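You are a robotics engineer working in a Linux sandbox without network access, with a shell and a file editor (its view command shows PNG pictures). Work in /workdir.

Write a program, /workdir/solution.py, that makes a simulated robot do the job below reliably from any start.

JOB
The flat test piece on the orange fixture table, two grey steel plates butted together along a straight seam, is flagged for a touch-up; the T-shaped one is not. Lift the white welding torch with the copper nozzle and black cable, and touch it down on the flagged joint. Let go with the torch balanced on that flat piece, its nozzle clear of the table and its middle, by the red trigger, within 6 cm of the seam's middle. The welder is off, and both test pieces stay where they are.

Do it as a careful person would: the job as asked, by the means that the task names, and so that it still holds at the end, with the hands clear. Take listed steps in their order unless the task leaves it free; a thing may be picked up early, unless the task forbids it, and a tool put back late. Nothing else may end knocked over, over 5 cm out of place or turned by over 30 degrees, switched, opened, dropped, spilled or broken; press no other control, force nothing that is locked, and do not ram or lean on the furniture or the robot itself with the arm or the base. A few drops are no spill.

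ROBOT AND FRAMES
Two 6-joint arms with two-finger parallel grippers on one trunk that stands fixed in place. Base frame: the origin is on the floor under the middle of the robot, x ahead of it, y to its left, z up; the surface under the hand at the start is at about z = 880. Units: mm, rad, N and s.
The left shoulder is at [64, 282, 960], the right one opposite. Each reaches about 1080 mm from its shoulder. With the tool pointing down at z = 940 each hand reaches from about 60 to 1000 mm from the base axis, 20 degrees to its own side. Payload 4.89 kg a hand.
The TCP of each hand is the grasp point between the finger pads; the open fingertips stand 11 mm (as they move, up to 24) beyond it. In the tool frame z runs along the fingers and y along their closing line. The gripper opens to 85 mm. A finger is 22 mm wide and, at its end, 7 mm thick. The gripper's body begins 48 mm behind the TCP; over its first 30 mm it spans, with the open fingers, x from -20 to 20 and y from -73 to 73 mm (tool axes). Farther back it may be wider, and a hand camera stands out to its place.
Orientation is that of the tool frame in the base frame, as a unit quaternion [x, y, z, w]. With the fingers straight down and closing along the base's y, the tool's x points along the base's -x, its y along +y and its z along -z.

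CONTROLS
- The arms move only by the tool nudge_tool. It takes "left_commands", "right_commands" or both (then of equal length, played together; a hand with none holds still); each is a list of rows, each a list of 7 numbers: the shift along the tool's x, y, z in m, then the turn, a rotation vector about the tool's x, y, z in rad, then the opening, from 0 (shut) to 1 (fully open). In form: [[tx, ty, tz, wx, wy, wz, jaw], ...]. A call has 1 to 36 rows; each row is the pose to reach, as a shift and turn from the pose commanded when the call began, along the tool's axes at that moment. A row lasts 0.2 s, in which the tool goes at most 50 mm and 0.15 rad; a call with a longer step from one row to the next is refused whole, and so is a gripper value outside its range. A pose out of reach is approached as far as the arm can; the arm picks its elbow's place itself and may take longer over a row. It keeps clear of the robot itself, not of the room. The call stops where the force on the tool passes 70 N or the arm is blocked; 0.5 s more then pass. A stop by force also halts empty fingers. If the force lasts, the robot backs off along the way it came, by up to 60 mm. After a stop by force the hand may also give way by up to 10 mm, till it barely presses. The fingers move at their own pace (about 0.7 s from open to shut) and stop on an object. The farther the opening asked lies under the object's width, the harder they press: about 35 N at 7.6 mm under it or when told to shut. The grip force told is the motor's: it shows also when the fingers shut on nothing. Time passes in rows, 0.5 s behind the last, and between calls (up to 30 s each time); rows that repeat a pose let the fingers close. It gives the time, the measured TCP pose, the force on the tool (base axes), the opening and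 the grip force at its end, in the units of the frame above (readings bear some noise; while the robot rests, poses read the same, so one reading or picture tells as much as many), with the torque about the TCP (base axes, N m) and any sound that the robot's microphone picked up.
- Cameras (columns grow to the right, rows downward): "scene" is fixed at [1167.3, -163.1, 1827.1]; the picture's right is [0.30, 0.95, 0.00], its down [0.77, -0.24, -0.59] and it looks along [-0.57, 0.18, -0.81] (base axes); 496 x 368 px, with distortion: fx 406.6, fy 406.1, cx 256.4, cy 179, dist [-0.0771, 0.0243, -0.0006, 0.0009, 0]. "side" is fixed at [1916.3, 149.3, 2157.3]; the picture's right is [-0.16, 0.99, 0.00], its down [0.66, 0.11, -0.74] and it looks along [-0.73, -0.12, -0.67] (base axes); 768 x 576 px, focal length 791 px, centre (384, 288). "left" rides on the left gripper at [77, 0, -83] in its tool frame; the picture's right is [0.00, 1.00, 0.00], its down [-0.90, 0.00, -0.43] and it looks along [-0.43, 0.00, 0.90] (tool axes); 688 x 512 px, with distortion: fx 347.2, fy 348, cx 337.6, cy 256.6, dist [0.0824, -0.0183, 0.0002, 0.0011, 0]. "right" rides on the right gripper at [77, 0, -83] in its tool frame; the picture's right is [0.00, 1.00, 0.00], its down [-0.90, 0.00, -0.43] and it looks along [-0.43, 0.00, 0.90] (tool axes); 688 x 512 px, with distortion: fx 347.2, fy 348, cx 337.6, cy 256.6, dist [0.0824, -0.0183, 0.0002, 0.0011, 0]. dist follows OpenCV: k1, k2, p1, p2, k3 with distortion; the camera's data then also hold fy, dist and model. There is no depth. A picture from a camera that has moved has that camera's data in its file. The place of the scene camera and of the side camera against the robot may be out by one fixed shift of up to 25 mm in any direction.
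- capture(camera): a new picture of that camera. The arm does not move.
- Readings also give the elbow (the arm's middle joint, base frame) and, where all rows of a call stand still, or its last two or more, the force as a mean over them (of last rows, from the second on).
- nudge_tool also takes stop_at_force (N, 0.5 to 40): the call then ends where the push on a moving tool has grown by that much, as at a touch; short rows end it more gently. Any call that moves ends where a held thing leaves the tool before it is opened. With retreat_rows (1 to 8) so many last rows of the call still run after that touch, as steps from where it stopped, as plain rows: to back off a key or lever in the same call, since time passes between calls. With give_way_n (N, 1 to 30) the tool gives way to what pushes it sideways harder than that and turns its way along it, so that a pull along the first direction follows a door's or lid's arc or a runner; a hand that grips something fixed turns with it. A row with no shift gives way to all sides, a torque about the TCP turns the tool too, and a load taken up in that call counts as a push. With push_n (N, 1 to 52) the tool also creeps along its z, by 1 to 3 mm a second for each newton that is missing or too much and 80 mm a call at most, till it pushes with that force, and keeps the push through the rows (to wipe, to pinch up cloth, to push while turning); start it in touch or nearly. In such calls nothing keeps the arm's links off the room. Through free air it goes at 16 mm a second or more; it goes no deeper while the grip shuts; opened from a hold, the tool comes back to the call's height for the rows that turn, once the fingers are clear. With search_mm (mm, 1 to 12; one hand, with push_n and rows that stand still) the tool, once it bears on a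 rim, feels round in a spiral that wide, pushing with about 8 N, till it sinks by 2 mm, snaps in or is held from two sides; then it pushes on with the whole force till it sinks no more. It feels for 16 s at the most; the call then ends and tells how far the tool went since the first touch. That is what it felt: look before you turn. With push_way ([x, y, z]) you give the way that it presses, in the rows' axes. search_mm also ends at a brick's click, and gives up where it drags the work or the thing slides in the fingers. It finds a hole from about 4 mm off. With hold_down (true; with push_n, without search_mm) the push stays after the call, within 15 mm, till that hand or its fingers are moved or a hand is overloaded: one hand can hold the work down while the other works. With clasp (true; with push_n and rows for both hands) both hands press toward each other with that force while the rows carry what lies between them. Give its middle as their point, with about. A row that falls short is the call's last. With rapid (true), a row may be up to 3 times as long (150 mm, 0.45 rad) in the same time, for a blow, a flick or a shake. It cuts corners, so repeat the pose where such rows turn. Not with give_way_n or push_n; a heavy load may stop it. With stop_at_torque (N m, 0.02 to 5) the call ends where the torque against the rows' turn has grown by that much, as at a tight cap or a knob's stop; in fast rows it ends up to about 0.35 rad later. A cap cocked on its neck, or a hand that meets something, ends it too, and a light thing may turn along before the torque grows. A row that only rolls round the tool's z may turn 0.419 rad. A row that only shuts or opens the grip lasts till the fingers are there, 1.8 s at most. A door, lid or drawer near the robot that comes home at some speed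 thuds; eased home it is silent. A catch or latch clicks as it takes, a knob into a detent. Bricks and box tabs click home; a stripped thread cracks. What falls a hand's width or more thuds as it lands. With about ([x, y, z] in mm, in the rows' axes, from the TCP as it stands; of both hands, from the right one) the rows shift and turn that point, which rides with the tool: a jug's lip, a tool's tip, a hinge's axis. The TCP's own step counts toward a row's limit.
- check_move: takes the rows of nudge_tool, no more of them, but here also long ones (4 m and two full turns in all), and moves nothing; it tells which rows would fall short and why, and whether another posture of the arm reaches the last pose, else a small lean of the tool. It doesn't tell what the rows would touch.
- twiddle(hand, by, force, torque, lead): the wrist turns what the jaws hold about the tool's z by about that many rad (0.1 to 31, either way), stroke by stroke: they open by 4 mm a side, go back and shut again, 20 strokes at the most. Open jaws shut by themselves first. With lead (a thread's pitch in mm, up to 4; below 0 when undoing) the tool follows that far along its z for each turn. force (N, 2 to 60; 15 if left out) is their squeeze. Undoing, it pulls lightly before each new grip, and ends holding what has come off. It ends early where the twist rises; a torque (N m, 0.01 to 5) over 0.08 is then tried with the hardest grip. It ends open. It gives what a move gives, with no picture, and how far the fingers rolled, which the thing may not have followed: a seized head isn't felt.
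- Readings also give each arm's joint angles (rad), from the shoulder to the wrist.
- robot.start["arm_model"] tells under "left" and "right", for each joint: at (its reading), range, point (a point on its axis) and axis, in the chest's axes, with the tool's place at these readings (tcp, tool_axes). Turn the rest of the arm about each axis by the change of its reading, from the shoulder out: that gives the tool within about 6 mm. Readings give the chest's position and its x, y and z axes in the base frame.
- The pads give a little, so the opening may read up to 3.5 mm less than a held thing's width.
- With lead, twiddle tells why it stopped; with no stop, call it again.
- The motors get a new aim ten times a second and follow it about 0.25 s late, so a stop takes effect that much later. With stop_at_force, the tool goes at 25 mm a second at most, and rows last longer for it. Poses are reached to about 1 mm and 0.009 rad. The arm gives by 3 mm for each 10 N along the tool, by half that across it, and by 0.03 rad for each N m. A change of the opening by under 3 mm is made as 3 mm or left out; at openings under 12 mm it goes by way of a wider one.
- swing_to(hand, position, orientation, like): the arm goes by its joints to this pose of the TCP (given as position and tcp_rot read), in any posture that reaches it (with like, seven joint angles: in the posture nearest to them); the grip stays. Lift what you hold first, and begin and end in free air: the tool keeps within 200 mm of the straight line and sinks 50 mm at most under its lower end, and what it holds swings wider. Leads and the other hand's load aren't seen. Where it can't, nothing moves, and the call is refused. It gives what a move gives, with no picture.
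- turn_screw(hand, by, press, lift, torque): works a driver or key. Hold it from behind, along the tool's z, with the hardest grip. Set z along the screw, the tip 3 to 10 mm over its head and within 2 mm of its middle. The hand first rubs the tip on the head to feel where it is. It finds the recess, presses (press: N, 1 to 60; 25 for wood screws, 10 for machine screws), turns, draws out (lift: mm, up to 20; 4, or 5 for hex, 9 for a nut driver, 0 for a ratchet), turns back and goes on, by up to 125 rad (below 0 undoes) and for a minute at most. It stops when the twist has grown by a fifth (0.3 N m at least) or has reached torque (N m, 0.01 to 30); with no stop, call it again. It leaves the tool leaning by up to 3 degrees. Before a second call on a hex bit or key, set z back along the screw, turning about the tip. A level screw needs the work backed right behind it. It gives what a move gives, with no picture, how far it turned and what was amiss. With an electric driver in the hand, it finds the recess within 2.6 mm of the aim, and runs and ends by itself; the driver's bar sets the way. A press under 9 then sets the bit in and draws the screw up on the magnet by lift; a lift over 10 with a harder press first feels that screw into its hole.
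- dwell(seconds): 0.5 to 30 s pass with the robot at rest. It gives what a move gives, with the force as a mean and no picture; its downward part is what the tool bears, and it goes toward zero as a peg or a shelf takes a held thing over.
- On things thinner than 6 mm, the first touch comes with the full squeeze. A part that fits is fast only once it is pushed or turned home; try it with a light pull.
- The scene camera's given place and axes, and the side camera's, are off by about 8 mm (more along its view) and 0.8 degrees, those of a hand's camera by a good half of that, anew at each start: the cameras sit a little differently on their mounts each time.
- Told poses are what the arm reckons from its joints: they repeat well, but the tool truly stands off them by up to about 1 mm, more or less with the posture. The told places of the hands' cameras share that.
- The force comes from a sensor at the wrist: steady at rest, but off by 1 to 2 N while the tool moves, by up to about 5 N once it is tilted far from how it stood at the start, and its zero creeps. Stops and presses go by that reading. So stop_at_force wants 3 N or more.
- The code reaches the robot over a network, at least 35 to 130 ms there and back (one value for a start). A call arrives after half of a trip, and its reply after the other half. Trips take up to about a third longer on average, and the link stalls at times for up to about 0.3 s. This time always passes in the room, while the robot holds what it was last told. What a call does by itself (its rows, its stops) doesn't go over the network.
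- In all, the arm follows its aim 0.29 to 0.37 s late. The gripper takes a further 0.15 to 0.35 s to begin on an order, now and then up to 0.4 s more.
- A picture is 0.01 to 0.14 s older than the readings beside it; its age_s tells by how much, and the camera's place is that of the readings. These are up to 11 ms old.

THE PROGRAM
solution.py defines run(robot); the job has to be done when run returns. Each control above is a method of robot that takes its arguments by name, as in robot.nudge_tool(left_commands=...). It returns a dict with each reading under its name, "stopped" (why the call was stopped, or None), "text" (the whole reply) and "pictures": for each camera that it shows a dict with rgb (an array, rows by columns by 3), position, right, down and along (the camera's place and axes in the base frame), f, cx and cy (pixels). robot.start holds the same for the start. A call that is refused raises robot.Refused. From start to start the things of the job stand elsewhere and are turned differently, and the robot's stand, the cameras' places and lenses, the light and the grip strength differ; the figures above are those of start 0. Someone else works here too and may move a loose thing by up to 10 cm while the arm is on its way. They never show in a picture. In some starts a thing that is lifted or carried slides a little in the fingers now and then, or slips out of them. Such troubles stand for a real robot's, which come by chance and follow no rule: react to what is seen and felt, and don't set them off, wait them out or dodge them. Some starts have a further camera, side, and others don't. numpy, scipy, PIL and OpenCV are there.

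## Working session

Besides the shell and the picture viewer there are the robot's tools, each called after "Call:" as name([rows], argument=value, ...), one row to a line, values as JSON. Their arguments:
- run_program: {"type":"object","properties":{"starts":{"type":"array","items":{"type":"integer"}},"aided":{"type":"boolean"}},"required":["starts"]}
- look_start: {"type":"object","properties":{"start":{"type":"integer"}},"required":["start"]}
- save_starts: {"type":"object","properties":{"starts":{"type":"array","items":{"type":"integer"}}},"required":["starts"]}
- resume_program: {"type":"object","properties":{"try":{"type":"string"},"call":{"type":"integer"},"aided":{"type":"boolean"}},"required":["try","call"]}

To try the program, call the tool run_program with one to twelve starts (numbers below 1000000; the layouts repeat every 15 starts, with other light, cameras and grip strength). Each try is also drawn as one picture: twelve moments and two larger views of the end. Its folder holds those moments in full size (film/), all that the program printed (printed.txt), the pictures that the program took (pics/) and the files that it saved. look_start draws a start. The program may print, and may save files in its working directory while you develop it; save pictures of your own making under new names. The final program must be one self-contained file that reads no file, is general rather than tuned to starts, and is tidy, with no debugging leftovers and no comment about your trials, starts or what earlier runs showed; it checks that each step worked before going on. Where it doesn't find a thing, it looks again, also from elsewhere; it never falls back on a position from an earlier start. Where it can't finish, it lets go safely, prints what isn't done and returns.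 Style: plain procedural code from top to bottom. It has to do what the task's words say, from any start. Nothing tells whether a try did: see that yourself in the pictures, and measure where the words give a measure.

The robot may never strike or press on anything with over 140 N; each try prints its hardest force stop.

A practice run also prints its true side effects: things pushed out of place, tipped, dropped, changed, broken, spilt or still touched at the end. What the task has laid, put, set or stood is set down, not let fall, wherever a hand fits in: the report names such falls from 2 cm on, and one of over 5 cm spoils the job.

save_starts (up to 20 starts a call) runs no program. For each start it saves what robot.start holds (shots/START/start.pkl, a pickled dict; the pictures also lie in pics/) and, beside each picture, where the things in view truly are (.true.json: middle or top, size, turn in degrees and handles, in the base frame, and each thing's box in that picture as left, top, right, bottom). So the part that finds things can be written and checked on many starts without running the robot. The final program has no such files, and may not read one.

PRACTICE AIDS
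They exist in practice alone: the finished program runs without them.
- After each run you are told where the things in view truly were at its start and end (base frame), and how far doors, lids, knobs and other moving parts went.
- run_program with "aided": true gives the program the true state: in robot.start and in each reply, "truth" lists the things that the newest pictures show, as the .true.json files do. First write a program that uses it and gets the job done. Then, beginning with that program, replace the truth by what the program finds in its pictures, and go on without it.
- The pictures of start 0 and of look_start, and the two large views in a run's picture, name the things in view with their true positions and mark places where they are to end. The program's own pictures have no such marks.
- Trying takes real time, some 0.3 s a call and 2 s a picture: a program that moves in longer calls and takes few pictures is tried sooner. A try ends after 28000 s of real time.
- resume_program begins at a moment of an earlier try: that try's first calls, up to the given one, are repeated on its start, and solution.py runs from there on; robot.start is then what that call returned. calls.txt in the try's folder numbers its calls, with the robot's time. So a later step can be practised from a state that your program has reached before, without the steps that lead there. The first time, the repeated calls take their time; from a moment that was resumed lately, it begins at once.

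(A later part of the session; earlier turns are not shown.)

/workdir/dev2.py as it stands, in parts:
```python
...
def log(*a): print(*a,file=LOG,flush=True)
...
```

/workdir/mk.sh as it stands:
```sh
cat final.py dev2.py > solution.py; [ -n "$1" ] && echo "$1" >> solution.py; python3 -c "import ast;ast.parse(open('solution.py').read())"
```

View /workdir/runs/037_start103/film.png

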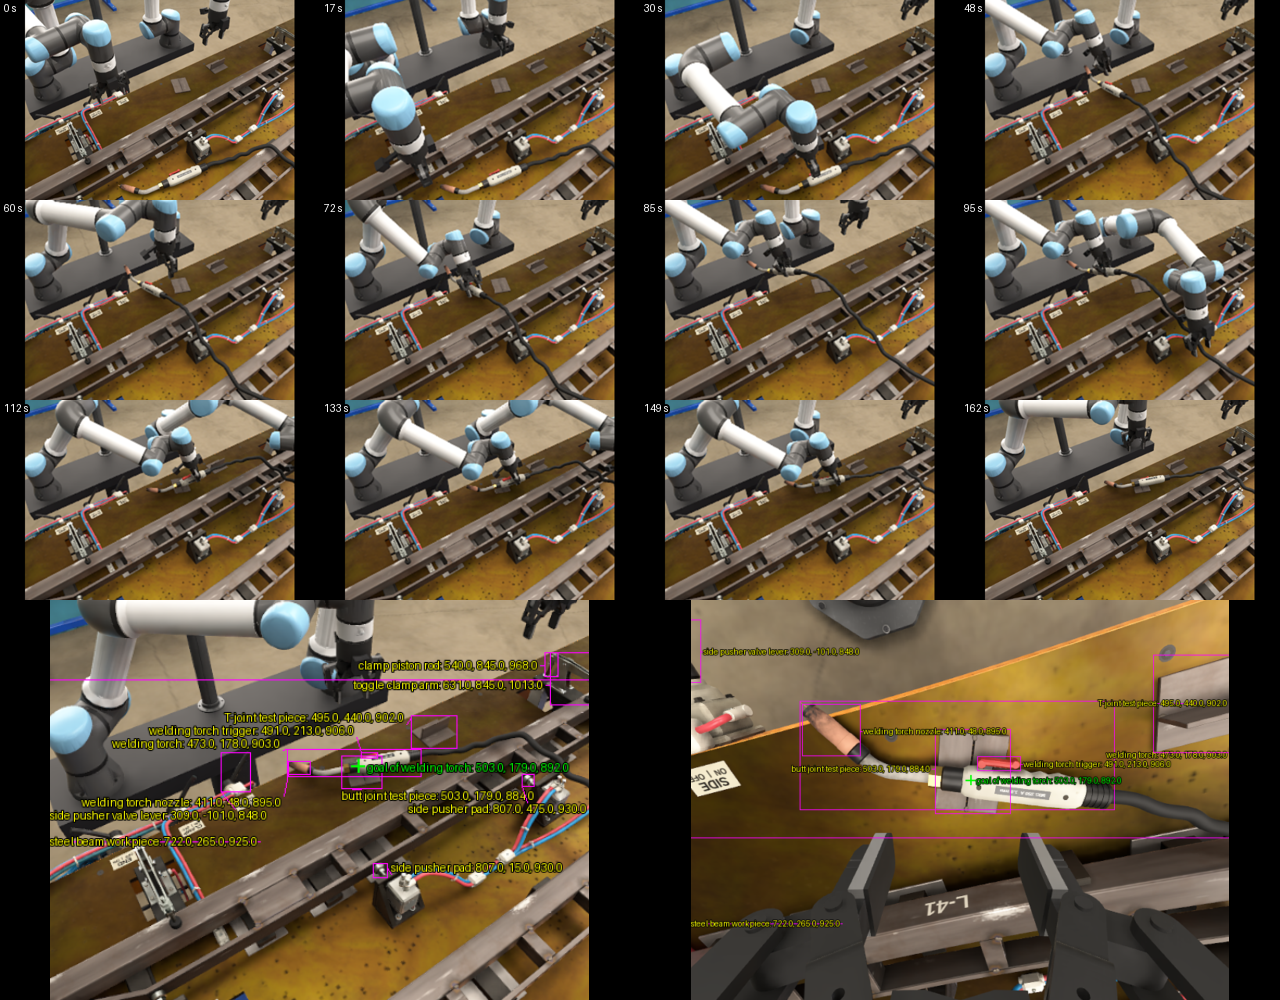

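```bash
cd /workdir && cat runs/037_start103/calls.txt | cut -c1-150; ls runs/037_start103 runs/037_start103/film runs/037_start103/pics; cat runs/037_start103/printed.txt
```

```text
1 3.7 s nudge_tool
2 3.8 s capture
3 6.1 s nudge_tool
4 6.2 s capture
5 10.3 s nudge_tool
6 10.3 s capture
7 16.8 s nudge_tool
8 16.8 s capture
9 21.1 s nudge_tool
10 23.0 s nudge_tool
11 24.3 s nudge_tool
12 24.4 s capture
13 26.3 s nudge_tool
14 26.4 s capture
15 29.8 s nudge_tool
16 29.9 s capture
17 31.7 s nudge_tool
18 35.2 s nudge_tool
19 37.7 s nudge_tool
20 40.2 s nudge_tool
21 47.7 s nudge_tool
22 49.2 s nudge_tool
23 51.5 s nudge_tool
24 54.4 s nudge_tool
25 54.5 s capture
26 56.4 s nudge_tool
27 56.5 s capture
28 59.7 s nudge_tool
29 59.8 s capture
30 61.7 s nudge_tool
31 61.7 s capture
32 66.0 s nudge_tool
33 66.1 s capture
34 68.3 s nudge_tool
35 71.8 s nudge_tool
36 74.3 s nudge_tool
37 77.2 s nudge_tool
38 82.0 s nudge_tool
39 84.7 s nudge_tool
40 84.7 s capture
41 88.0 s nudge_tool
42 88.0 s capture
43 89.8 s nudge_tool
44 89.8 s capture
45 92.0 s nudge_tool
46 95.5 s nudge_tool
47 98.0 s nudge_tool
48 105.7 s nudge_tool
49 105.8 s capture
50 108.8 s nudge_tool
51 110.7 s nudge_tool
52 112.0 s nudge_tool
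53 113.3 s nudge_tool
54 114.7 s nudge_tool
55 116.0 s nudge_tool
56 117.3 s nudge_tool
57 118.6 s nudge_tool
58 120.0 s nudge_tool
59 121.3 s nudge_tool
60 122.7 s nudge_tool
61 124.0 s nudge_tool
62 125.3 s nudge_tool
63 126.6 s nudge_tool
64 127.9 s nudge_tool
65 129.3 s nudge_tool
66 130.6 s nudge_tool
67 131.9 s nudge_tool
68 133.2 s nudge_tool
69 134.6 s nudge_tool
70 135.9 s nudge_tool
71 139.0 s nudge_tool
72 141.3 s nudge_tool
73 143.0 s nudge_tool
74 146.1 s nudge_tool
75 149.4 s nudge_tool
76 151.7 s nudge_tool
77 154.2 s nudge_tool
78 158.2 s nudge_tool
79 158.2 s capture
80 160.0 s nudge_tool
81 160.0 s capture
82 162.4 s nudge_tool
runs/037_start103:
calls.txt
film
film.png
pics
printed.txt
solution.py

runs/037_start103/film:
00_0s.png
01_17s.png
02_30s.png
03_48s.png
04_60s.png
05_72s.png
06_85s.png
07_95s.png
08_112s.png
09_133s.png
10_149s.png
11_162s.png

runs/037_start103/pics:
000_left.json
000_left.png
000_right.json
000_right.png
000_scene.json
000_scene.png
000_side.json
000_side.png
002_right.json
002_right.png
005_left.json
005_left.png
007_left.json
007_left.png
010_left.json
010_left.png
015_right.json
015_right.png
017_right.json
017_right.png
020_right.json
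020_right.png
033_right.json
033_right.png
035_right.json
035_right.png
038_right.json
038_right.png
040_right.json
040_right.png
043_right.json
043_right.png
053_left.json
053_left.png
055_left.json
055_left.png
058_left.json
058_left.png
065_right.json
065_right.png
102_right.json
102_right.png
104_right.json
104_right.png
```

```bash
cd /workdir && for d in $(ls -d runs/029* runs/033* runs/034* | sort -t t -k3 -n); do python3 - "$d" <<'E'
import sys,re
d=sys.argv[1]
out=[]
for l in open(d+'/log.txt'):
    w=l.split()
    if not w: continue
    if w[0] in('stage','over','press'):
        m=re.search(r' w(\d+) .*?s(-?\d+) sag(-?\d+) g(\d+)',l)
        out.append(f"{w[0][0]}:w{m[1]} s{m[2]} sag{m[3]} g{m[4]}" if m else w[0][0]+':?')
    elif w[0]=='fault': out.append('FAULT '+w[1]+' '+' '.join(w[2:])[:60])
    elif w[0]=='free':
        m=re.search(r'clr (-?\d+)',l); out.append('free '+(m[1] if m else '?'))
print(d[5:],' | '.join(out))
E
done; cat x_job.py
```

```text
033_start45 s:w36 s4 sag16 g37 | o:w36 s5 sag17 g37 | p:w36 s1 sag15 g37 | free 14 | FAULT None 
033_start46 s:w36 s6 sag14 g32 | o:w36 s10 sag18 g32 | p:w36 s3 sag11 g32 | free 8 | FAULT None 
029_start47 s:w36 s7 sag14 g29 | o:w36 s10 sag17 g29 | p:w36 s5 sag14 g29 | free 12 | FAULT None 
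029_start48 s:w37 s2 sag16 g21 | o:w37 s-0 sag25 g20 | FAULT a move was stopped: stopped in row 13 (right hand): the held t | s:w36 s0 sag10 g20 | o:w37 s-0 sag10 g20 | p:w36 s-1 sag10 g21 | free 11 | FAULT None 
033_start49 s:w36 s4 sag17 g25 | o:w36 s7 sag21 g25 | p:w36 s1 sag26 g23 | free 5 | FAULT None 
033_start50 s:w37 s-1 sag25 g23 | FAULT a move was stopped: stopped in row 18 (right hand): the held t | s:w36 s6 sag-0 g23 | o:w36 s6 sag1 g23 | p:w36 s6 sag2 g23 | free 9 | FAULT None 
033_start51 s:w36 s-4 sag18 g39 | o:w36 s2 sag21 g40 | p:w36 s-6 sag25 g39 | free 8 | FAULT None 
033_start52 s:w36 s7 sag16 g34 | o:w36 s11 sag18 g34 | p:w36 s4 sag14 g34 | free 8 | FAULT None 
029_start53 FAULT a move was stopped: stopped in row 4 (right hand): the held th | FAULT a move was stopped: stopped in row 4 (right hand): the held th
033_start53 FAULT a move was stopped: stopped in row 8 (right hand): the held th | s:w36 s1 sag18 g40 | o:w34 s3 sag29 g40 | p:w34 s-2 sag31 g40 | free 8 | FAULT None 
029_start54 FAULT a move was stopped: stopped in row 8 (right hand): the held th | FAULT a move was stopped: stopped in row 7 (right hand): the held th
033_start54 s:w36 s1 sag14 g27 | o:w36 s4 sag18 g28 | p:w36 s-1 sag14 g27 | free 11 | FAULT None 
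033_start55 s:w36 s3 sag13 g28 | o:w36 s7 sag16 g28 | p:w36 s1 sag12 g29 | free 8 | FAULT None 
033_start56 s:w36 s-1 sag13 g42 | o:w36 s1 sag14 g42 | p:w36 s-2 sag13 g42 | free 13 | FAULT None 
033_start57 s:w36 s3 sag13 g26 | o:w36 s6 sag16 g26 | p:w37 s2 sag15 g27 | free 9 | FAULT None 
029_start58 s:w36 s1 sag22 g40 | o:w36 s1 sag22 g41 | p:w36 s-3 sag20 g41 | free 12 | FAULT None 
029_start59 FAULT a move was stopped: stopped in row 7 (right hand): the held th | s:w36 s0 sag14 g36 | o:w36 s3 sag17 g36 | p:w36 s-2 sag15 g36 | free 13 | FAULT None 
034_start62 FAULT pick_up a move was stopped in row 7 (right hand): the held thing lef | s:w36 s5 sag16 g28 | o:w36 s6 sag23 g29 | p:w36 s1 sag25 g29 | free 11 | s:w36 s6 sag16 g29 | o:w37 s5 sag16 g29 | p:w37 s3 sag16 g29 | free 11 | FAULT pick_up a move was stopped in row 6 (right hand): the held thing lef | s:w36 s7 sag9 g29 | o:w37 s6 sag9 g29 | p:w37 s5 sag12 g29 | free 9
034_start64 s:w36 s-3 sag19 g41 | o:w36 s-1 sag24 g41 | p:w36 s-5 sag23 g42 | free 8 | FAULT pick_up a move was stopped in row 8 (right hand): the held thing lef | s:w36 s-2 sag9 g39 | o:w36 s-1 sag9 g40 | p:w36 s-3 sag8 g39 | free 25 | s:w36 s2 sag14 g41 | o:w36 s2 sag13 g41 | p:w36 s1 sag12 g42 | free 26 | FAULT draw_back a move was stopped in row 5 (right hand): the held thing lef | s:w36 s1 sag11 g40 | o:w36 s1 sag11 g40 | p:w36 s0 sag10 g40 | free 17
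034_start67 s:w36 s7 sag15 g38 | o:w36 s9 sag17 g38 | p:w36 s4 sag12 g38 | free 7 | s:w36 s4 sag6 g38 | o:w36 s5 sag6 g38 | p:w36 s3 sag6 g38 | free 8 | s:w36 s6 sag7 g38 | o:w36 s6 sag7 g38 | p:w36 s4 sag7 g38 | free 8
034_start73 s:w36 s-8 sag15 g39 | o:w36 s-5 sag18 g39 | p:w36 s-7 sag17 g39 | free 14 | s:w36 s-6 sag10 g39 | o:w37 s-5 sag14 g38 | p:w36 s-7 sag13 g38 | free 9 | s:w36 s-7 sag11 g39 | o:w37 s-7 sag12 g39 | p:w37 s-7 sag12 g38 | free 9
def _run(robot):
    now.update(robot.start)
    T=TR['welding torch']; H=np.array(T['handles'][0],float); px=TR['butt joint test piece']['centre'][0]
    yaw=80; R=tool(yaw,20,10); place=H+2*ahead(yaw)+8.5*UP
    travel(robot,step=40,right=([(place+[-60,0,200],R)],1))
    grip(robot,'right',place,R,(30,44)); mark(robot,'shut')
    R=tool(yaw+4,20,10); place=place+[8,0,0]
    try:
        if abs(px-481)<3: travel(robot,step=48,right=([(place+10*UP,R),(place+[-10,0,150],R),(place+[-30,0,230],R)],0)); mark(robot,'up')
        else:
            for z in range(12,150,12): travel(robot,right=([(place+z*UP,R)],0)); mark(robot,'up')
    except RuntimeError as e: note('X',str(e)[:40],pose('right')[0]); mark(robot,'fell'); return
```

```bash
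cd /workdir && cat > ov.py <<'E'
import sys,re,glob
for d in sorted(sum([glob.glob(f'runs/{p}*') for p in sys.argv[1:]],[]),key=lambda d:int(d.split('start')[1])):
    out=[]
    for l in open(d+'/log.txt'):
        w=l.split()
        if not w: continue
        if w[0] in('stage','over','press'):
            m=re.search(r' w(\d+) .*?s(-?\d+) sag(-?\d+) g(\d+)',l)
            out.append(f"{w[0][0]}{m[3]}"+(f" g{m[4]} s{m[2]}" if w[0]=='press' else '') if m else w[0][0]+'?')
        elif w[0]=='fault' and w[1]!='None': out.append('| FAULT '+w[1]+' '+' '.join(w[2:]).replace('a move was stopped','')[:75]+' |')
        elif w[0]=='free':
            m=re.search(r'ypr (\S+) clr (-?\d+) nz (\d+)( d \d+)?',l); out.append('free '+(m[0] if m else '?'))
        elif w[0]=='rest': out.append('est '+' '.join(w[2:])[:60]+' |')
    s=int(d.split('start')[1]); print(d[5:8],s,f'L{s%15}',' '.join(out))
E
sh mk.sh; python3 ov.py 034
```

```text
034 62 L2 | FAULT pick_up  in row 7 (right hand): the held thing left the tool 914,-131,995 600,620,1 | s16 o23 p25 g29 s1 free ypr 77.4,0.1,-4.0 clr 11 nz 902 d 26 est 0.67 clr 11,13,6 None | s16 o16 p16 g29 s3 free ypr 77.8,0.3,-2.3 clr 11 nz 902 d 26 est 0.66 clr 16,13,9 None | | FAULT pick_up  in row 6 (right hand): the held thing left the tool 568,134,996 600,620,12 | s9 o9 p12 g29 s5 free ypr 77.8,1.3,-1.1 clr 9 nz 900 d 25 est 0.67 clr 12,12,10 None |
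034 64 L4 s19 o24 p23 g42 s-5 free ypr 59.2,2.0,0.0 clr 8 nz 899 d 25 est 0.60 clr 8,9,13 None | | FAULT pick_up  in row 8 (right hand): the held thing left the tool 439,31,1015 600,620,12 | s9 o9 p8 g39 s-3 free ypr 64.5,-2.7,0.6 clr 25 nz 914 d 19 est 0.66 clr 39,24,1 the torch touches the table | s14 o13 p12 g42 s1 free ypr 65.3,-4.2,-5.2 clr 26 nz 916 d 21 est 0.64 clr 25,23,-5 the torch touches the table | | FAULT draw_back  in row 5 (right hand): the held thing left the tool 387,23,1045 601,620,12 | s11 o11 p10 g40 s0 free ypr 67.2,-0.7,0.0 clr 17 nz 907 d 20 est 0.66 clr 31,19,6 None |
034 67 L7 s15 o17 p12 g38 s4 free ypr 83.7,2.1,-1.2 clr 7 nz 898 d 24 est 0.65 clr 5,10,9 None | s6 o6 p6 g38 s3 free ypr 84.1,1.8,0.0 clr 8 nz 899 d 23 est 0.63 clr 14,11,12 None | s7 o7 p7 g38 s4 free ypr 84.1,2.0,0.0 clr 8 nz 899 d 23 est 0.64 clr 11,11,11 None |
034 73 L13 s15 o18 p17 g39 s-7 free ypr 71.3,0.0,-1.1 clr 14 nz 904 d 23 est 0.69 clr 16,13,9 None | s10 o14 p13 g38 s-7 free ypr 70.7,1.5,-0.0 clr 9 nz 900 d 22 est 0.70 clr 14,11,13 None | s11 o12 p12 g38 s-7 free ypr 70.7,1.3,-1.2 clr 9 nz 900 d 22 est 0.70 clr 13,10,13 None |
```

Call:
run_program(starts=[104,105,106,107,108,109,110,111], aided=true)

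```text
start 104: the program ran to its end; ended at 183 s after 91 calls; force stops 0; side effects: none; picture: runs/038_start104/film.png
truly, at the start (base frame, mm): welding torch middle [869.0, -214.0, 896.0], turned -50.0 degrees; butt joint test piece middle [481.0, 28.0, 884.0], turned 21.0 degrees; toggle clamp arm middle [630.0, -435.0, 1013.0], turned to -0.1 degrees (shut -3.0, open 78.0); clamp piston rod middle [540.0, -435.0, 968.0], slid to -0.1 (shut -4.0, open 50.0); steel beam workpiece middle [722.0, 215.0, 925.0], turned -90.0 degrees; welding torch nozzle middle [834.0, -353.0, 896.0], turned -50.0 degrees; side pusher pad middle [807.0, -35.0, 930.0], slid to 1.0 (shut -22.0, open 3.0); T-joint test piece middle [495.0, 390.0, 902.0], turned -90.0 degrees; welding torch trigger middle [880.0, -175.0, 896.0], slid to -0.0 (shut 0.0, open 4.0); clamp valve lever middle [309.0, -306.0, 848.0], turned to 50.0 degrees (shut -50.0, open 50.0); clamp piston rod middle [890.0, -435.0, 968.0], slid to -0.1 (shut -4.0, open 50.0); side pusher pad middle [807.0, -515.0, 930.0], slid to 1.0 (shut -22.0, open 3.0); side pusher valve lever middle [309.0, -151.0, 848.0], turned to 50.0 degrees (shut -50.0, open 50.0)
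truly, at the end (base frame, mm): welding torch middle [461.0, 22.0, 904.0], turned -62.0 degrees; butt joint test piece middle [481.0, 28.0, 884.0], turned 20.0 degrees; welding torch trigger middle [480.0, 57.0, 904.0], slid to -0.0 (shut 0.0, open 4.0); welding torch nozzle middle [396.0, -107.0, 904.0], turned -63.0 degrees; toggle clamp arm middle [631.0, 795.0, 1013.0], turned to -0.1 degrees (shut -3.0, open 78.0); clamp piston rod middle [540.0, 795.0, 968.0], slid to -0.1 (shut -4.0, open 50.0); side pusher valve lever middle [309.0, -151.0, 848.0], turned to 50.0 degrees (shut -50.0, open 50.0); steel beam workpiece middle [722.0, 215.0, 925.0], turned -90.0 degrees; side pusher pad middle [807.0, 425.0, 930.0], slid to 1.0 (shut -22.0, open 3.0); T-joint test piece middle [496.0, 390.0, 902.0], turned -89.0 degrees; side pusher pad middle [807.0, -35.0, 930.0], slid to 1.0 (shut -22.0, open 3.0); clamp valve lever middle [309.0, -306.0, 848.0], turned to 50.0 degrees (shut -50.0, open 50.0)
truly, parts that move: toggle clamp arm turns from -3 (shut) to 78 (open) degrees: -0.1 at the start, -0.1 to -0.1 on the way, -0.1 at the end; clamp piston rod slides from -4 (shut) to 50 (open) mm: -0.1 at the start, -0.1 to -0.1 on the way, -0.1 at the end; side pusher pad slides from -22 (shut) to 3 (open) mm: 1 at the start, 0.9 to 1 on the way, 1 at the end; welding torch trigger slides from 0 (shut) to 4 (open) mm: -0 at the start, -0 to 2.5 on the way, -0 at the end; clamp valve lever turns from -50 (shut) to 50 (open) degrees: 50 at the start, 50 to 50 on the way, 50 at the end; side pusher valve lever turns from -50 (shut) to 50 (open) degrees: 50 at the start, 50 to 50 on the way, 50 at the end; toggle clamp arm turns from -3 (shut) to 78 (open) degrees: -0.1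 at the start, -0.1 to -0.1 on the way, -0.1 at the end; toggle clamp arm turns from -3 (shut) to 78 (open) degrees: -0.1 at the start, -0.1 to -0.1 on the way, -0.1 at the end

start 105: the program ran to its end; ended at 116 s after 61 calls; force stops 0; side effects: none; picture: runs/038_start105/film.png
truly, at the start (base frame, mm): welding torch middle [869.0, -164.0, 896.0], turned -50.0 degrees; butt joint test piece middle [447.0, 124.0, 884.0], turned 12.0 degrees; steel beam workpiece middle [722.0, 265.0, 925.0], turned -90.0 degrees; toggle clamp arm middle [631.0, -385.0, 1013.0], turned to -0.1 degrees (shut -3.0, open 78.0); clamp piston rod middle [540.0, -385.0, 968.0], slid to -0.1 (shut -4.0, open 50.0); T-joint test piece middle [495.0, 440.0, 902.0], turned -90.0 degrees; side pusher pad middle [807.0, 15.0, 930.0], slid to 1.0 (shut -22.0, open 3.0); side pusher pad middle [807.0, 475.0, 930.0], slid to 1.0 (shut -22.0, open 3.0); clamp valve lever middle [309.0, -256.0, 848.0], turned to 50.0 degrees (shut -50.0, open 50.0); side pusher valve lever middle [309.0, -101.0, 848.0], turned to 50.0 degrees (shut -50.0, open 50.0); welding torch nozzle middle [834.0, -303.0, 896.0], turned -50.0 degrees; end pusher valve lever middle [309.0, -449.0, 848.0], turned to -50.0 degrees (shut -50.0, open 50.0); side pusher pad middle [807.0, -465.0, 930.0], slid to 1.0 (shut -22.0, open 3.0); clamp piston rod middle [890.0, -385.0, 968.0], slid to -0.1 (shut -4.0, open 50.0)
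truly, at the end (base frame, mm): welding torch middle [431.0, 138.0, 904.0], turned -69.0 degrees; butt joint test piece middle [447.0, 124.0, 884.0], turned 12.0 degrees; welding torch trigger middle [454.0, 170.0, 904.0], slid to -0.0 (shut 0.0, open 4.0); welding torch nozzle middle [351.0, 18.0, 904.0], turned -69.0 degrees; toggle clamp arm middle [631.0, 845.0, 1013.0], turned to -0.1 degrees (shut -3.0, open 78.0); clamp piston rod middle [540.0, 845.0, 968.0], slid to -0.1 (shut -4.0, open 50.0); side pusher valve lever middle [309.0, -101.0, 848.0], turned to 50.0 degrees (shut -50.0, open 50.0); side pusher pad middle [807.0, 475.0, 930.0], slid to 1.0 (shut -22.0, open 3.0); steel beam workpiece middle [722.0, 265.0, 925.0], turned -90.0 degrees; T-joint test piece middle [495.0, 440.0, 902.0], turned -90.0 degrees
truly, parts that move: toggle clamp arm turns from -3 (shut) to 78 (open) degrees: -0.1 at the start, -0.1 to -0.1 on the way, -0.1 at the end; clamp piston rod slides from -4 (shut) to 50 (open) mm: -0.1 at the start, -0.1 to -0.1 on the way, -0.1 at the end; side pusher pad slides from -22 (shut) to 3 (open) mm: 1 at the start, 0.9 to 1 on the way, 1 at the end; clamp valve lever turns from -50 (shut) to 50 (open) degrees: 50 at the start, 50 to 50 on the way, 50 at the end; side pusher valve lever turns from -50 (shut) to 50 (open) degrees: 50 at the start, 50 to 50 on the way, 50 at the end; end pusher valve lever turns from -50 (shut) to 50 (open) degrees: -50 at the start, -50 to -50 on the way, -50 at the end; toggle clamp arm turns from -3 (shut) to 78 (open) degrees: -0.1 at the start, -0.1 to -0.1 on the way, -0.1 at the end; toggle clamp arm turns from -3 (shut) to 78 (open) degrees: -0.1 at the start, -0.1 to -0.1 on the way, -0.1 at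 the end

start 106: the program ran to its end; ended at 116 s after 60 calls; force stops 0; side effects: none; picture: runs/038_start106/film.png
truly, at the start (base frame, mm): welding torch middle [819.0, -163.0, 896.0], turned -50.0 degrees; butt joint test piece middle [501.0, 199.0, 884.0], turned -34.0 degrees; toggle clamp arm middle [581.0, -385.0, 1013.0], turned to -0.1 degrees (shut -3.0, open 78.0); clamp piston rod middle [490.0, -385.0, 968.0], slid to -0.1 (shut -4.0, open 50.0); clamp piston rod middle [840.0, -385.0, 968.0], slid to -0.1 (shut -4.0, open 50.0); welding torch nozzle middle [784.0, -303.0, 896.0], turned -50.0 degrees; side pusher pad middle [757.0, -465.0, 930.0], slid to 1.0 (shut -22.0, open 3.0); toggle clamp arm middle [931.0, -385.0, 1013.0], turned to -0.1 degrees (shut -3.0, open 78.0); steel beam workpiece middle [672.0, 265.0, 925.0], turned -90.0 degrees; welding torch trigger middle [830.0, -125.0, 896.0], slid to -0.0 (shut 0.0, open 4.0); side pusher pad middle [715.0, -598.0, 930.0], slid to 0.9 (shut -22.0, open 3.0); T-joint test piece middle [445.0, 440.0, 902.0], turned -90.0 degrees; side pusher pad middle [757.0, 15.0, 930.0], slid to 1.0 (shut -22.0, open 3.0); end pusher pad middle [637.0, -665.0, 929.0], slid to 0.8 (shut -22.0, open 3.0); side pusher pad middle [757.0, 475.0, 930.0], slid to 1.0 (shut -22.0, open 3.0)
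truly, at the end (base frame, mm): welding torch middle [479.0, 190.0, 903.0], turned -50.0 degrees; butt joint test piece middle [501.0, 199.0, 884.0], turned -34.0 degrees; welding torch trigger middle [490.0, 228.0, 904.0], slid to -0.0 (shut 0.0, open 4.0); welding torch nozzle middle [444.0, 51.0, 899.0], turned -50.0 degrees; steel beam workpiece middle [672.0, 265.0, 925.0], turned -90.0 degrees; T-joint test piece middle [445.0, 440.0, 902.0], turned -90.0 degrees; side pusher pad middle [757.0, 475.0, 930.0], slid to 1.0 (shut -22.0, open 3.0); side pusher pad middle [757.0, 15.0, 930.0], slid to 1.0 (shut -22.0, open 3.0); side pusher valve lever middle [259.0, -101.0, 848.0], turned to 50.0 degrees (shut -50.0, open 50.0)
truly, parts that move: toggle clamp arm turns from -3 (shut) to 78 (open) degrees: -0.1 at the start, -0.1 to -0.1 on the way, -0.1 at the end; clamp piston rod slides from -4 (shut) to 50 (open) mm: -0.1 at the start, -0.1 to -0.1 on the way, -0.1 at the end; side pusher pad slides from -22 (shut) to 3 (open) mm: 1 at the start, 0.9 to 1 on the way, 1 at the end; toggle clamp arm turns from -3 (shut) to 78 (open) degrees: -0.1 at the start, -0.1 to -0.1 on the way, -0.1 at the end; welding torch trigger slides from 0 (shut) to 4 (open) mm: -0 at the start, -0 to -0 on the way, -0 at the end; end pusher pad slides from -22 (shut) to 3 (open) mm: 0.8 at the start, 0.8 to 0.8 on the way, 0.8 at the end; side pusher valve lever turns from -50 (shut) to 50 (open) degrees: 50 at the start, 50 to 50 on the way, 50 at the end; clamp valve lever turns from -50 (shut) to 50 (open) degrees: 50 at the start, 50 to 50 on the way, 50 at the end

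start 107: the program ran to its end; ended at 117 s after 58 calls; force stops 0; side effects: none; picture: runs/038_start107/film.png
truly, at the start (base frame, mm): welding torch middle [869.0, -214.0, 896.0], turned -50.0 degrees; butt joint test piece middle [545.0, 58.0, 884.0], turned -132.0 degrees; toggle clamp arm middle [630.0, -435.0, 1013.0], turned to -0.1 degrees (shut -3.0, open 78.0); clamp piston rod middle [540.0, -435.0, 968.0], slid to -0.1 (shut -4.0, open 50.0); steel beam workpiece middle [722.0, 215.0, 925.0], turned -90.0 degrees; welding torch nozzle middle [834.0, -353.0, 896.0], turned -50.0 degrees; T-joint test piece middle [495.0, 390.0, 902.0], turned -90.0 degrees; clamp valve lever middle [309.0, -306.0, 848.0], turned to 50.0 degrees (shut -50.0, open 50.0); side pusher pad middle [807.0, -35.0, 930.0], slid to 1.0 (shut -22.0, open 3.0); side pusher valve lever middle [309.0, -151.0, 848.0], turned to 50.0 degrees (shut -50.0, open 50.0); side pusher pad middle [807.0, -515.0, 930.0], slid to 1.0 (shut -22.0, open 3.0); clamp piston rod middle [890.0, -435.0, 968.0], slid to -0.1 (shut -4.0, open 50.0); welding torch trigger middle [880.0, -175.0, 896.0], slid to -0.0 (shut 0.0, open 4.0); end pusher valve lever middle [309.0, -499.0, 848.0], turned to -50.0 degrees (shut -50.0, open 50.0); side pusher pad middle [807.0, 425.0, 930.0], slid to 1.0 (shut -22.0, open 3.0)
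truly, at the end (base frame, mm): welding torch middle [527.0, 57.0, 904.0], turned -51.0 degrees; butt joint test piece middle [545.0, 58.0, 884.0], turned -132.0 degrees; welding torch trigger middle [539.0, 95.0, 905.0], slid to -0.0 (shut 0.0, open 4.0); welding torch nozzle middle [488.0, -82.0, 902.0], turned -51.0 degrees; toggle clamp arm middle [631.0, 795.0, 1013.0], turned to -0.1 degrees (shut -3.0, open 78.0); clamp piston rod middle [540.0, 795.0, 968.0], slid to -0.1 (shut -4.0, open 50.0); steel beam workpiece middle [722.0, 215.0, 925.0], turned -90.0 degrees; side pusher pad middle [807.0, -35.0, 930.0], slid to 1.0 (shut -22.0, open 3.0); side pusher valve lever middle [309.0, -151.0, 848.0], turned to 50.0 degrees (shut -50.0, open 50.0); side pusher pad middle [807.0, 425.0, 930.0], slid to 1.0 (shut -22.0, open 3.0); T-joint test piece middle [495.0, 390.0, 902.0], turned -90.0 degrees
truly, parts that move: toggle clamp arm turns from -3 (shut) to 78 (open) degrees: -0.1 at the start, -0.1 to -0.1 on the way, -0.1 at the end; clamp piston rod slides from -4 (shut) to 50 (open) mm: -0.1 at the start, -0.1 to -0.1 on the way, -0.1 at the end; clamp valve lever turns from -50 (shut) to 50 (open) degrees: 50 at the start, 50 to 50 on the way, 50 at the end; side pusher pad slides from -22 (shut) to 3 (open) mm: 1 at the start, 0.9 to 1 on the way, 1 at the end; side pusher valve lever turns from -50 (shut) to 50 (open) degrees: 50 at the start, 50 to 50 on the way, 50 at the end; welding torch trigger slides from 0 (shut) to 4 (open) mm: -0 at the start, -0 to -0 on the way, -0 at the end; end pusher valve lever turns from -50 (shut) to 50 (open) degrees: -50 at the start, -50 to -50 on the way, -50 at the end; toggle clamp arm turns from -3 (shut)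 to 78 (open) degrees: -0.1 at the start, -0.1 to -0.1 on the way, -0.1 at the end

start 108: the program ran to its end; ended at 120 s after 63 calls; force stops 0; side effects: none; picture: runs/038_start108/film.png
truly, at the start (base frame, mm): welding torch middle [869.0, -264.0, 896.0], turned -50.0 degrees; butt joint test piece middle [508.0, -63.0, 884.0], turned 33.0 degrees; toggle clamp arm middle [630.0, -485.0, 1013.0], turned to -0.1 degrees (shut -3.0, open 78.0); clamp piston rod middle [540.0, -485.0, 968.0], slid to -0.1 (shut -4.0, open 50.0); welding torch nozzle middle [834.0, -403.0, 896.0], turned -50.0 degrees; steel beam workpiece middle [722.0, 165.0, 925.0], turned -90.0 degrees; clamp piston rod middle [890.0, -485.0, 968.0], slid to -0.1 (shut -4.0, open 50.0); side pusher pad middle [807.0, -565.0, 930.0], slid to 1.0 (shut -22.0, open 3.0); T-joint test piece middle [495.0, 340.0, 902.0], turned -90.0 degrees; welding torch trigger middle [880.0, -225.0, 896.0], slid to -0.0 (shut 0.0, open 4.0); toggle clamp arm middle [980.0, -485.0, 1013.0], turned to -0.1 degrees (shut -3.0, open 78.0); side pusher pad middle [807.0, -85.0, 930.0], slid to 1.0 (shut -22.0, open 3.0); side pusher pad middle [765.0, -698.0, 930.0], slid to 0.9 (shut -22.0, open 3.0); side pusher pad middle [807.0, 375.0, 930.0], slid to 1.0 (shut -22.0, open 3.0); end pusher pad middle [687.0, -765.0, 929.0], slid to 0.8 (shut -22.0, open 3.0); clamp valve lever middle [309.0, -356.0, 848.0], turned to 50.0 degrees (shut -50.0, open 50.0)
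truly, at the end (base frame, mm): welding torch middle [489.0, -58.0, 904.0], turned -59.0 degrees; butt joint test piece middle [508.0, -63.0, 884.0], turned 33.0 degrees; welding torch trigger middle [506.0, -22.0, 905.0], slid to -0.0 (shut 0.0, open 4.0); toggle clamp arm middle [631.0, 745.0, 1013.0], turned to -0.1 degrees (shut -3.0, open 78.0); welding torch nozzle middle [432.0, -190.0, 900.0], turned -59.0 degrees; clamp piston rod middle [540.0, 745.0, 968.0], slid to -0.1 (shut -4.0, open 50.0); side pusher valve lever middle [309.0, -201.0, 848.0], turned to 50.0 degrees (shut -50.0, open 50.0); steel beam workpiece middle [722.0, 165.0, 925.0], turned -90.0 degrees; side pusher pad middle [807.0, -85.0, 930.0], slid to 1.0 (shut -22.0, open 3.0); clamp piston rod middle [890.0, 745.0, 968.0], slid to -0.1 (shut -4.0, open 50.0); side pusher pad middle [807.0, 820.0, 930.0], slid to 1.0 (shut -22.0, open 3.0); clamp valve lever middle [309.0, -356.0, 848.0], turned to 50.0 degrees (shut -50.0, open 50.0); side pusher pad middle [807.0, 375.0, 930.0], slid to 1.0 (shut -22.0, open 3.0); T-joint test piece middle [495.0, 340.0, 902.0], turned -90.0 degrees; clamp piston rod middle [540.0, -485.0, 968.0], slid to -0.1 (shut -4.0, open 50.0); toggle clamp arm middle [981.0, 745.0, 1013.0], turned to -0.1 degrees (shut -3.0, open 78.0)
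truly, parts that move: toggle clamp arm turns from -3 (shut) to 78 (open) degrees: -0.1 at the start, -0.1 to -0.1 on the way, -0.1 at the end; clamp piston rod slides from -4 (shut) to 50 (open) mm: -0.1 at the start, -0.1 to -0.1 on the way, -0.1 at the end; side pusher pad slides from -22 (shut) to 3 (open) mm: 1 at the start, 0.9 to 1 on the way, 1 at the end; welding torch trigger slides from 0 (shut) to 4 (open) mm: -0 at the start, -0 to -0 on the way, -0 at the end; toggle clamp arm turns from -3 (shut) to 78 (open) degrees: -0.1 at the start, -0.1 to -0.1 on the way, -0.1 at the end; end pusher pad slides from -22 (shut) to 3 (open) mm: 0.8 at the start, 0.8 to 0.8 on the way, 0.8 at the end; clamp valve lever turns from -50 (shut) to 50 (open) degrees: 50 at the start, 50 to 50 on the way, 50 at the end; side pusher valve lever turns from -50 (shut) to 50 (open) degrees: 50 at the start, 50 to 50 on the way, 50 at the end

start 109: the program ran to its end; ended at 146 s after 73 calls; force stops 0; side effects: none; picture: runs/038_start109/film.png
truly, at the start (base frame, mm): welding torch middle [819.0, -263.0, 896.0], turned -50.0 degrees; butt joint test piece middle [398.0, -45.0, 884.0], turned -132.0 degrees; clamp piston rod middle [490.0, -485.0, 968.0], slid to -0.1 (shut -4.0, open 50.0); toggle clamp arm middle [581.0, -485.0, 1013.0], turned to -0.1 degrees (shut -3.0, open 78.0); steel beam workpiece middle [671.0, 165.0, 925.0], turned -90.0 degrees; clamp valve lever middle [259.0, -356.0, 848.0], turned to 50.0 degrees (shut -50.0, open 50.0); T-joint test piece middle [445.0, 340.0, 902.0], turned -90.0 degrees; side pusher pad middle [757.0, -85.0, 930.0], slid to 1.0 (shut -22.0, open 3.0); side pusher valve lever middle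 [259.0, -201.0, 848.0], turned to 50.0 degrees (shut -50.0, open 50.0); end pusher valve lever middle [259.0, -549.0, 848.0], turned to -50.0 degrees (shut -50.0, open 50.0); welding torch nozzle middle [784.0, -403.0, 896.0], turned -50.0 degrees; side pusher pad middle [757.0, 375.0, 930.0], slid to 1.0 (shut -22.0, open 3.0); side pusher pad middle [757.0, -565.0, 930.0], slid to 1.0 (shut -22.0, open 3.0); clamp piston rod middle [840.0, -485.0, 968.0], slid to -0.1 (shut -4.0, open 50.0)
truly, at the end (base frame, mm): welding torch middle [384.0, -36.0, 904.0], turned -71.0 degrees; butt joint test piece middle [398.0, -45.0, 884.0], turned -132.0 degrees; welding torch trigger middle [408.0, -4.0, 906.0], slid to -0.0 (shut 0.0, open 4.0); toggle clamp arm middle [581.0, 745.0, 1013.0], turned to -0.1 degrees (shut -3.0, open 78.0); welding torch nozzle middle [301.0, -153.0, 895.0], turned -70.0 degrees; clamp piston rod middle [490.0, 745.0, 968.0], slid to -0.1 (shut -4.0, open 50.0); side pusher valve lever middle [259.0, -201.0, 848.0], turned to 50.0 degrees (shut -50.0, open 50.0); steel beam workpiece middle [671.0, 165.0, 925.0], turned -90.0 degrees; clamp valve lever middle [259.0, -356.0, 848.0], turned to 50.0 degrees (shut -50.0, open 50.0); side pusher pad middle [757.0, -85.0, 930.0], slid to 1.0 (shut -22.0, open 3.0); T-joint test piece middle [445.0, 340.0, 902.0], turned -90.0 degrees
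truly, parts that move: clamp piston rod slides from -4 (shut) to 50 (open) mm: -0.1 at the start, -0.1 to -0.1 on the way, -0.1 at the end; toggle clamp arm turns from -3 (shut) to 78 (open) degrees: -0.1 at the start, -0.1 to -0.1 on the way, -0.1 at the end; clamp valve lever turns from -50 (shut) to 50 (open) degrees: 50 at the start, 50 to 50 on the way, 50 at the end; side pusher pad slides from -22 (shut) to 3 (open) mm: 1 at the start, 0.9 to 1 on the way, 1 at the end; side pusher valve lever turns from -50 (shut) to 50 (open) degrees: 50 at the start, 50 to 50 on the way, 50 at the end; end pusher valve lever turns from -50 (shut) to 50 (open) degrees: -50 at the start, -50 to -50 on the way, -50 at the end; toggle clamp arm turns from -3 (shut) to 78 (open) degrees: -0.1 at the start, -0.1 to -0.1 on the way, -0.1 at the end; welding torch trigger slides from 0 (shut) to 4 (open) mm: -0 at the start, -0 to -0 on the way, -0 at the end

start 110: the program ran to its end; ended at 117 s after 59 calls; force stops 0; side effects: none; picture: runs/038_start110/film.png
truly, at the start (base frame, mm): welding torch middle [869.0, -214.0, 896.0], turned -50.0 degrees; butt joint test piece middle [550.0, 171.0, 884.0], turned -162.0 degrees; clamp piston rod middle [540.0, -435.0, 968.0], slid to -0.1 (shut -4.0, open 50.0); toggle clamp arm middle [630.0, -435.0, 1013.0], turned to -0.1 degrees (shut -3.0, open 78.0); T-joint test piece middle [495.0, 390.0, 902.0], turned -90.0 degrees; steel beam workpiece middle [722.0, 215.0, 925.0], turned -90.0 degrees; side pusher valve lever middle [309.0, -151.0, 848.0], turned to 50.0 degrees (shut -50.0, open 50.0); clamp valve lever middle [309.0, -306.0, 848.0], turned to 50.0 degrees (shut -50.0, open 50.0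); side pusher pad middle [807.0, -35.0, 930.0], slid to 1.0 (shut -22.0, open 3.0); welding torch nozzle middle [834.0, -353.0, 896.0], turned -50.0 degrees; welding torch trigger middle [880.0, -175.0, 896.0], slid to -0.0 (shut 0.0, open 4.0); side pusher pad middle [807.0, 425.0, 930.0], slid to 1.0 (shut -22.0, open 3.0)
truly, at the end (base frame, mm): welding torch middle [528.0, 159.0, 904.0], turned -50.0 degrees; butt joint test piece middle [550.0, 171.0, 884.0], turned -162.0 degrees; welding torch trigger middle [539.0, 197.0, 905.0], slid to -0.0 (shut 0.0, open 4.0); welding torch nozzle middle [493.0, 19.0, 899.0], turned -50.0 degrees; toggle clamp arm middle [631.0, 795.0, 1013.0], turned to -0.1 degrees (shut -3.0, open 78.0); steel beam workpiece middle [722.0, 215.0, 925.0], turned -90.0 degrees; clamp piston rod middle [540.0, 795.0, 968.0], slid to -0.1 (shut -4.0, open 50.0); T-joint test piece middle [495.0, 390.0, 902.0], turned -90.0 degrees; side pusher pad middle [807.0, 425.0, 930.0], slid to 1.0 (shut -22.0, open 3.0); side pusher pad middle [807.0, -35.0, 930.0], slid to 1.0 (shut -22.0, open 3.0); side pusher valve lever middle [309.0, -151.0, 848.0], turned to 50.0 degrees (shut -50.0, open 50.0)
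truly, parts that move: clamp piston rod slides from -4 (shut) to 50 (open) mm: -0.1 at the start, -0.1 to -0.1 on the way, -0.1 at the end; toggle clamp arm turns from -3 (shut) to 78 (open) degrees: -0.1 at the start, -0.1 to -0.1 on the way, -0.1 at the end; side pusher valve lever turns from -50 (shut) to 50 (open) degrees: 50 at the start, 50 to 50 on the way, 50 at the end; clamp valve lever turns from -50 (shut) to 50 (open) degrees: 50 at the start, 50 to 50 on the way, 50 at the end; side pusher pad slides from -22 (shut) to 3 (open) mm: 1 at the start, 0.9 to 1 on the way, 1 at the end; welding torch trigger slides from 0 (shut) to 4 (open) mm: -0 at the start, -0 to -0 on the way, -0 at the end; toggle clamp arm turns from -3 (shut) to 78 (open) degrees: -0.1 at the start, -0.1 to -0.1 on the way, -0.1 at the end; toggle clamp arm turns from -3 (shut) to 78 (open) degrees: -0.1 at the start, -0.1 to -0.1 on the way, -0.1 at the end

start 111: the program ran to its end; ended at 111 s after 58 calls; force stops 0; side effects: none; picture: runs/038_start111/film.png
truly, at the start (base frame, mm): welding torch middle [869.0, -214.0, 896.0], turned -50.0 degrees; butt joint test piece middle [590.0, 234.0, 884.0], turned -169.0 degrees; T-joint test piece middle [495.0, 390.0, 902.0], turned -90.0 degrees; steel beam workpiece middle [722.0, 215.0, 925.0], turned -90.0 degrees; toggle clamp arm middle [630.0, -435.0, 1013.0], turned to -0.1 degrees (shut -3.0, open 78.0); clamp piston rod middle [540.0, -435.0, 968.0], slid to -0.1 (shut -4.0, open 50.0); side pusher pad middle [807.0, -35.0, 930.0], slid to 1.0 (shut -22.0, open 3.0); welding torch trigger middle [880.0, -175.0, 896.0], slid to -0.0 (shut 0.0, open 4.0); side pusher valve lever middle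 [309.0, -151.0, 848.0], turned to 50.0 degrees (shut -50.0, open 50.0); welding torch nozzle middle [834.0, -353.0, 896.0], turned -50.0 degrees; side pusher pad middle [807.0, 425.0, 930.0], slid to 1.0 (shut -22.0, open 3.0); clamp valve lever middle [309.0, -306.0, 848.0], turned to 50.0 degrees (shut -50.0, open 50.0); clamp piston rod middle [890.0, -435.0, 968.0], slid to -0.1 (shut -4.0, open 50.0)
truly, at the end (base frame, mm): welding torch middle [564.0, 215.0, 903.0], turned -42.0 degrees; butt joint test piece middle [590.0, 234.0, 884.0], turned -169.0 degrees; welding torch trigger middle [569.0, 255.0, 905.0], slid to -0.0 (shut 0.0, open 4.0); steel beam workpiece middle [722.0, 215.0, 925.0], turned -90.0 degrees; welding torch nozzle middle [548.0, 72.0, 899.0], turned -42.0 degrees; toggle clamp arm middle [631.0, 795.0, 1013.0], turned to -0.1 degrees (shut -3.0, open 78.0); T-joint test piece middle [495.0, 390.0, 902.0], turned -90.0 degrees; clamp piston rod middle [540.0, 795.0, 968.0], slid to -0.1 (shut -4.0, open 50.0); side pusher pad middle [807.0, 425.0, 930.0], slid to 1.0 (shut -22.0, open 3.0); side pusher pad middle [807.0, -35.0, 930.0], slid to 1.0 (shut -22.0, open 3.0); clamp piston rod middle [890.0, 795.0, 968.0], slid to -0.1 (shut -4.0, open 50.0); side pusher pad middle [807.0, 870.0, 930.0], slid to 1.0 (shut -22.0, open 3.0)
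truly, parts that move: toggle clamp arm turns from -3 (shut) to 78 (open) degrees: -0.1 at the start, -0.1 to -0.1 on the way, -0.1 at the end; clamp piston rod slides from -4 (shut) to 50 (open) mm: -0.1 at the start, -0.1 to -0.1 on the way, -0.1 at the end; side pusher pad slides from -22 (shut) to 3 (open) mm: 1 at the start, 0.8 to 1 on the way, 1 at the end; welding torch trigger slides from 0 (shut) to 4 (open) mm: -0 at the start, -0 to -0 on the way, -0 at the end; side pusher valve lever turns from -50 (shut) to 50 (open) degrees: 50 at the start, 50 to 50 on the way, 50 at the end; clamp valve lever turns from -50 (shut) to 50 (open) degrees: 50 at the start, 50 to 50 on the way, 50 at the end; toggle clamp arm turns from -3 (shut) to 78 (open) degrees: -0.1 at the start, -0.1 to -0.1 on the way, -0.1 at the end; toggle clamp arm turns from -3 (shut) to 78 (open) degrees: -0.1 at the start, -0.1 to -0.1 on the way, -0.1 at the end
```

```bash
cd /workdir && python3 ov.py 038; cat runs/038_start104/log.txt | cut -c1-200; cat runs/038_start109/log.txt | cut -c1-200
```

```text
038 104 L14 s26 | FAULT swing_over  in row 31 (right hand): the held thing left the too 505,215,1046 903,603,1 | s8 o14 p12 g24 s-2 free ypr 67.5,0.1,-0.6 clr 14 nz 904 d 25 est 0.67 clr 18,13,10 None |
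038 105 L0 s14 o15 p13 g43 s1 free ypr 60.6,0.0,0.0 clr 14 nz 904 d 25 est 0.65 clr 18,15,7 None |
038 106 L1 s15 o17 p13 g40 s2 free ypr 80.1,1.5,-1.7 clr 8 nz 899 d 27 est 0.68 clr 8,9,12 None |
038 107 L2 s17 o20 p22 g40 s-2 free ypr 78.9,1.0,0.0 clr 12 nz 902 d 22 est 0.67 clr 14,13,8 None |
038 108 L3 s13 o15 p14 g29 s-3 free ypr 70.9,1.5,-0.0 clr 9 nz 900 d 24 est 0.66 clr 11,11,11 None |
038 109 L4 | FAULT pick_up  in row 8 (right hand): the held thing left the tool 856,-187,1010 600,620, | s14 o18 p21 g40 s-6 free ypr 58.8,3.3,0.0 clr 4 nz 895 d 21 est 0.64 clr 9,8,15 None |
038 110 L5 s14 o18 p15 g23 s3 free ypr 80.2,2.0,0.0 clr 8 nz 899 d 28 est 0.71 clr 11,11,10 None |
038 111 L6 s14 o16 p13 g43 s6 free ypr 87.8,1.8,-1.1 clr 8 nz 899 d 34 est 0.68 clr 11,11,10 None |
edge 659
found 482,27,888
torch 911,-133,887,80,-0,4 0.66
close 910,-134,897,80,0,21 0.73
stage  c21 t48 R 409,38,991 w36 F 10.1,0.2,-11.5 T 410,39,964 ypr 28.6,7.2,13.9 clr 56 nz 945 s2 sag26 g23
again 482,27,888
cable 964,115,995 1.22
grip   c31 t64 R 409,38,991 w36 F 9.6,0.5,-10.9 L 963,114,998 w15 F -2.9,-1.5,1.2
fault swing_over a move was stopped in row 31 (right hand): the held thing left the too 505,215,1046 903,603,1081
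torch 506,308,896,58,2,-3 0.53
close 507,310,897,57,-0,19 0.76
stage  c52 t114 R 413,60,992 w36 F 10.9,5.3,-10.3 T 412,60,984 ypr 30.9,6.1,10.4 clr 77 nz 967 s2 sag8 g24
again 482,27,888
cable 965,321,1049 0.88
grip   c62 t131 R 413,61,992 w36 F 11.1,6.0,-10.0 L 964,315,1046 w19 F -2.3,-1.5,1.8
over   c63 t136 R 507,210,1047 w36 F -3.0,-3.5,-11.7 L 911,606,1083 w21 F 12.7,-4.0,-2.7 T 508,211,1033 ypr 62.8,4.3,8.7 clr 133 nz 1022 s-0 sag14 g24
hand 510,218,1036,62,11,-6 0.52 -9
press  c73 t149 R 515,88,918 w36 F 0.3,3.8,10.4 L 921,412,985 w18 F 17.3,4.6,16.0 T 516,89,906 ypr 71.7,-0.1,9.2 clr 26 nz 913 s-2 sag12 g24 d 29
free   c85 t175 T 521,88,905 ypr 67.5,0.1,-0.6 clr 14 nz 904 d 25
rest 525,91,891,67,-0,3 0.67 clr 18,13,10 None
edge 612
found 398,-45,888
torch 862,-189,896,81,2,3 0.75
fault pick_up a move was stopped in row 8 (right hand): the held thing left the tool 856,-187,1010 600,620,1200
torch 843,-181,894,75,1,1 0.73
close 844,-179,896,75,0,18 0.73
stage  c33 t71 R 363,41,991 w36 F 11.7,1.5,-10.8 T 367,43,977 ypr 27.7,2.6,12.1 clr 88 nz 975 s-4 sag14 g40
again 398,-45,888
cable 920,90,989 1.13
grip   c45 t91 R 363,41,991 w36 F 10.8,1.6,-11.4 L 919,92,993 w14 F 0.1,0.0,0.5
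over   c46 t98 R 430,140,1048 w36 F 4.8,3.9,-10.6 L 863,498,1085 w20 F 8.5,-14.4,-0.1 T 434,143,1030 ypr 55.6,14.6,9.8 clr 86 nz 979 s0 sag18 g39
hand 434,141,1027,57,18,10 0.44 -3
press  c56 t112 R 441,16,926 w37 F 5.8,7.8,10.8 L 880,314,987 w17 F 12.1,-3.6,24.2 T 445,21,905 ypr 62.4,0.1,4.6 clr 19 nz 908 s-6 sag21 g40 d 25
free   c67 t137 T 453,21,908 ypr 58.8,3.3,0.0 clr 4 nz 895 d 21
rest 449,24,900,59,1,-1 0.64 clr 9,8,15 None
```

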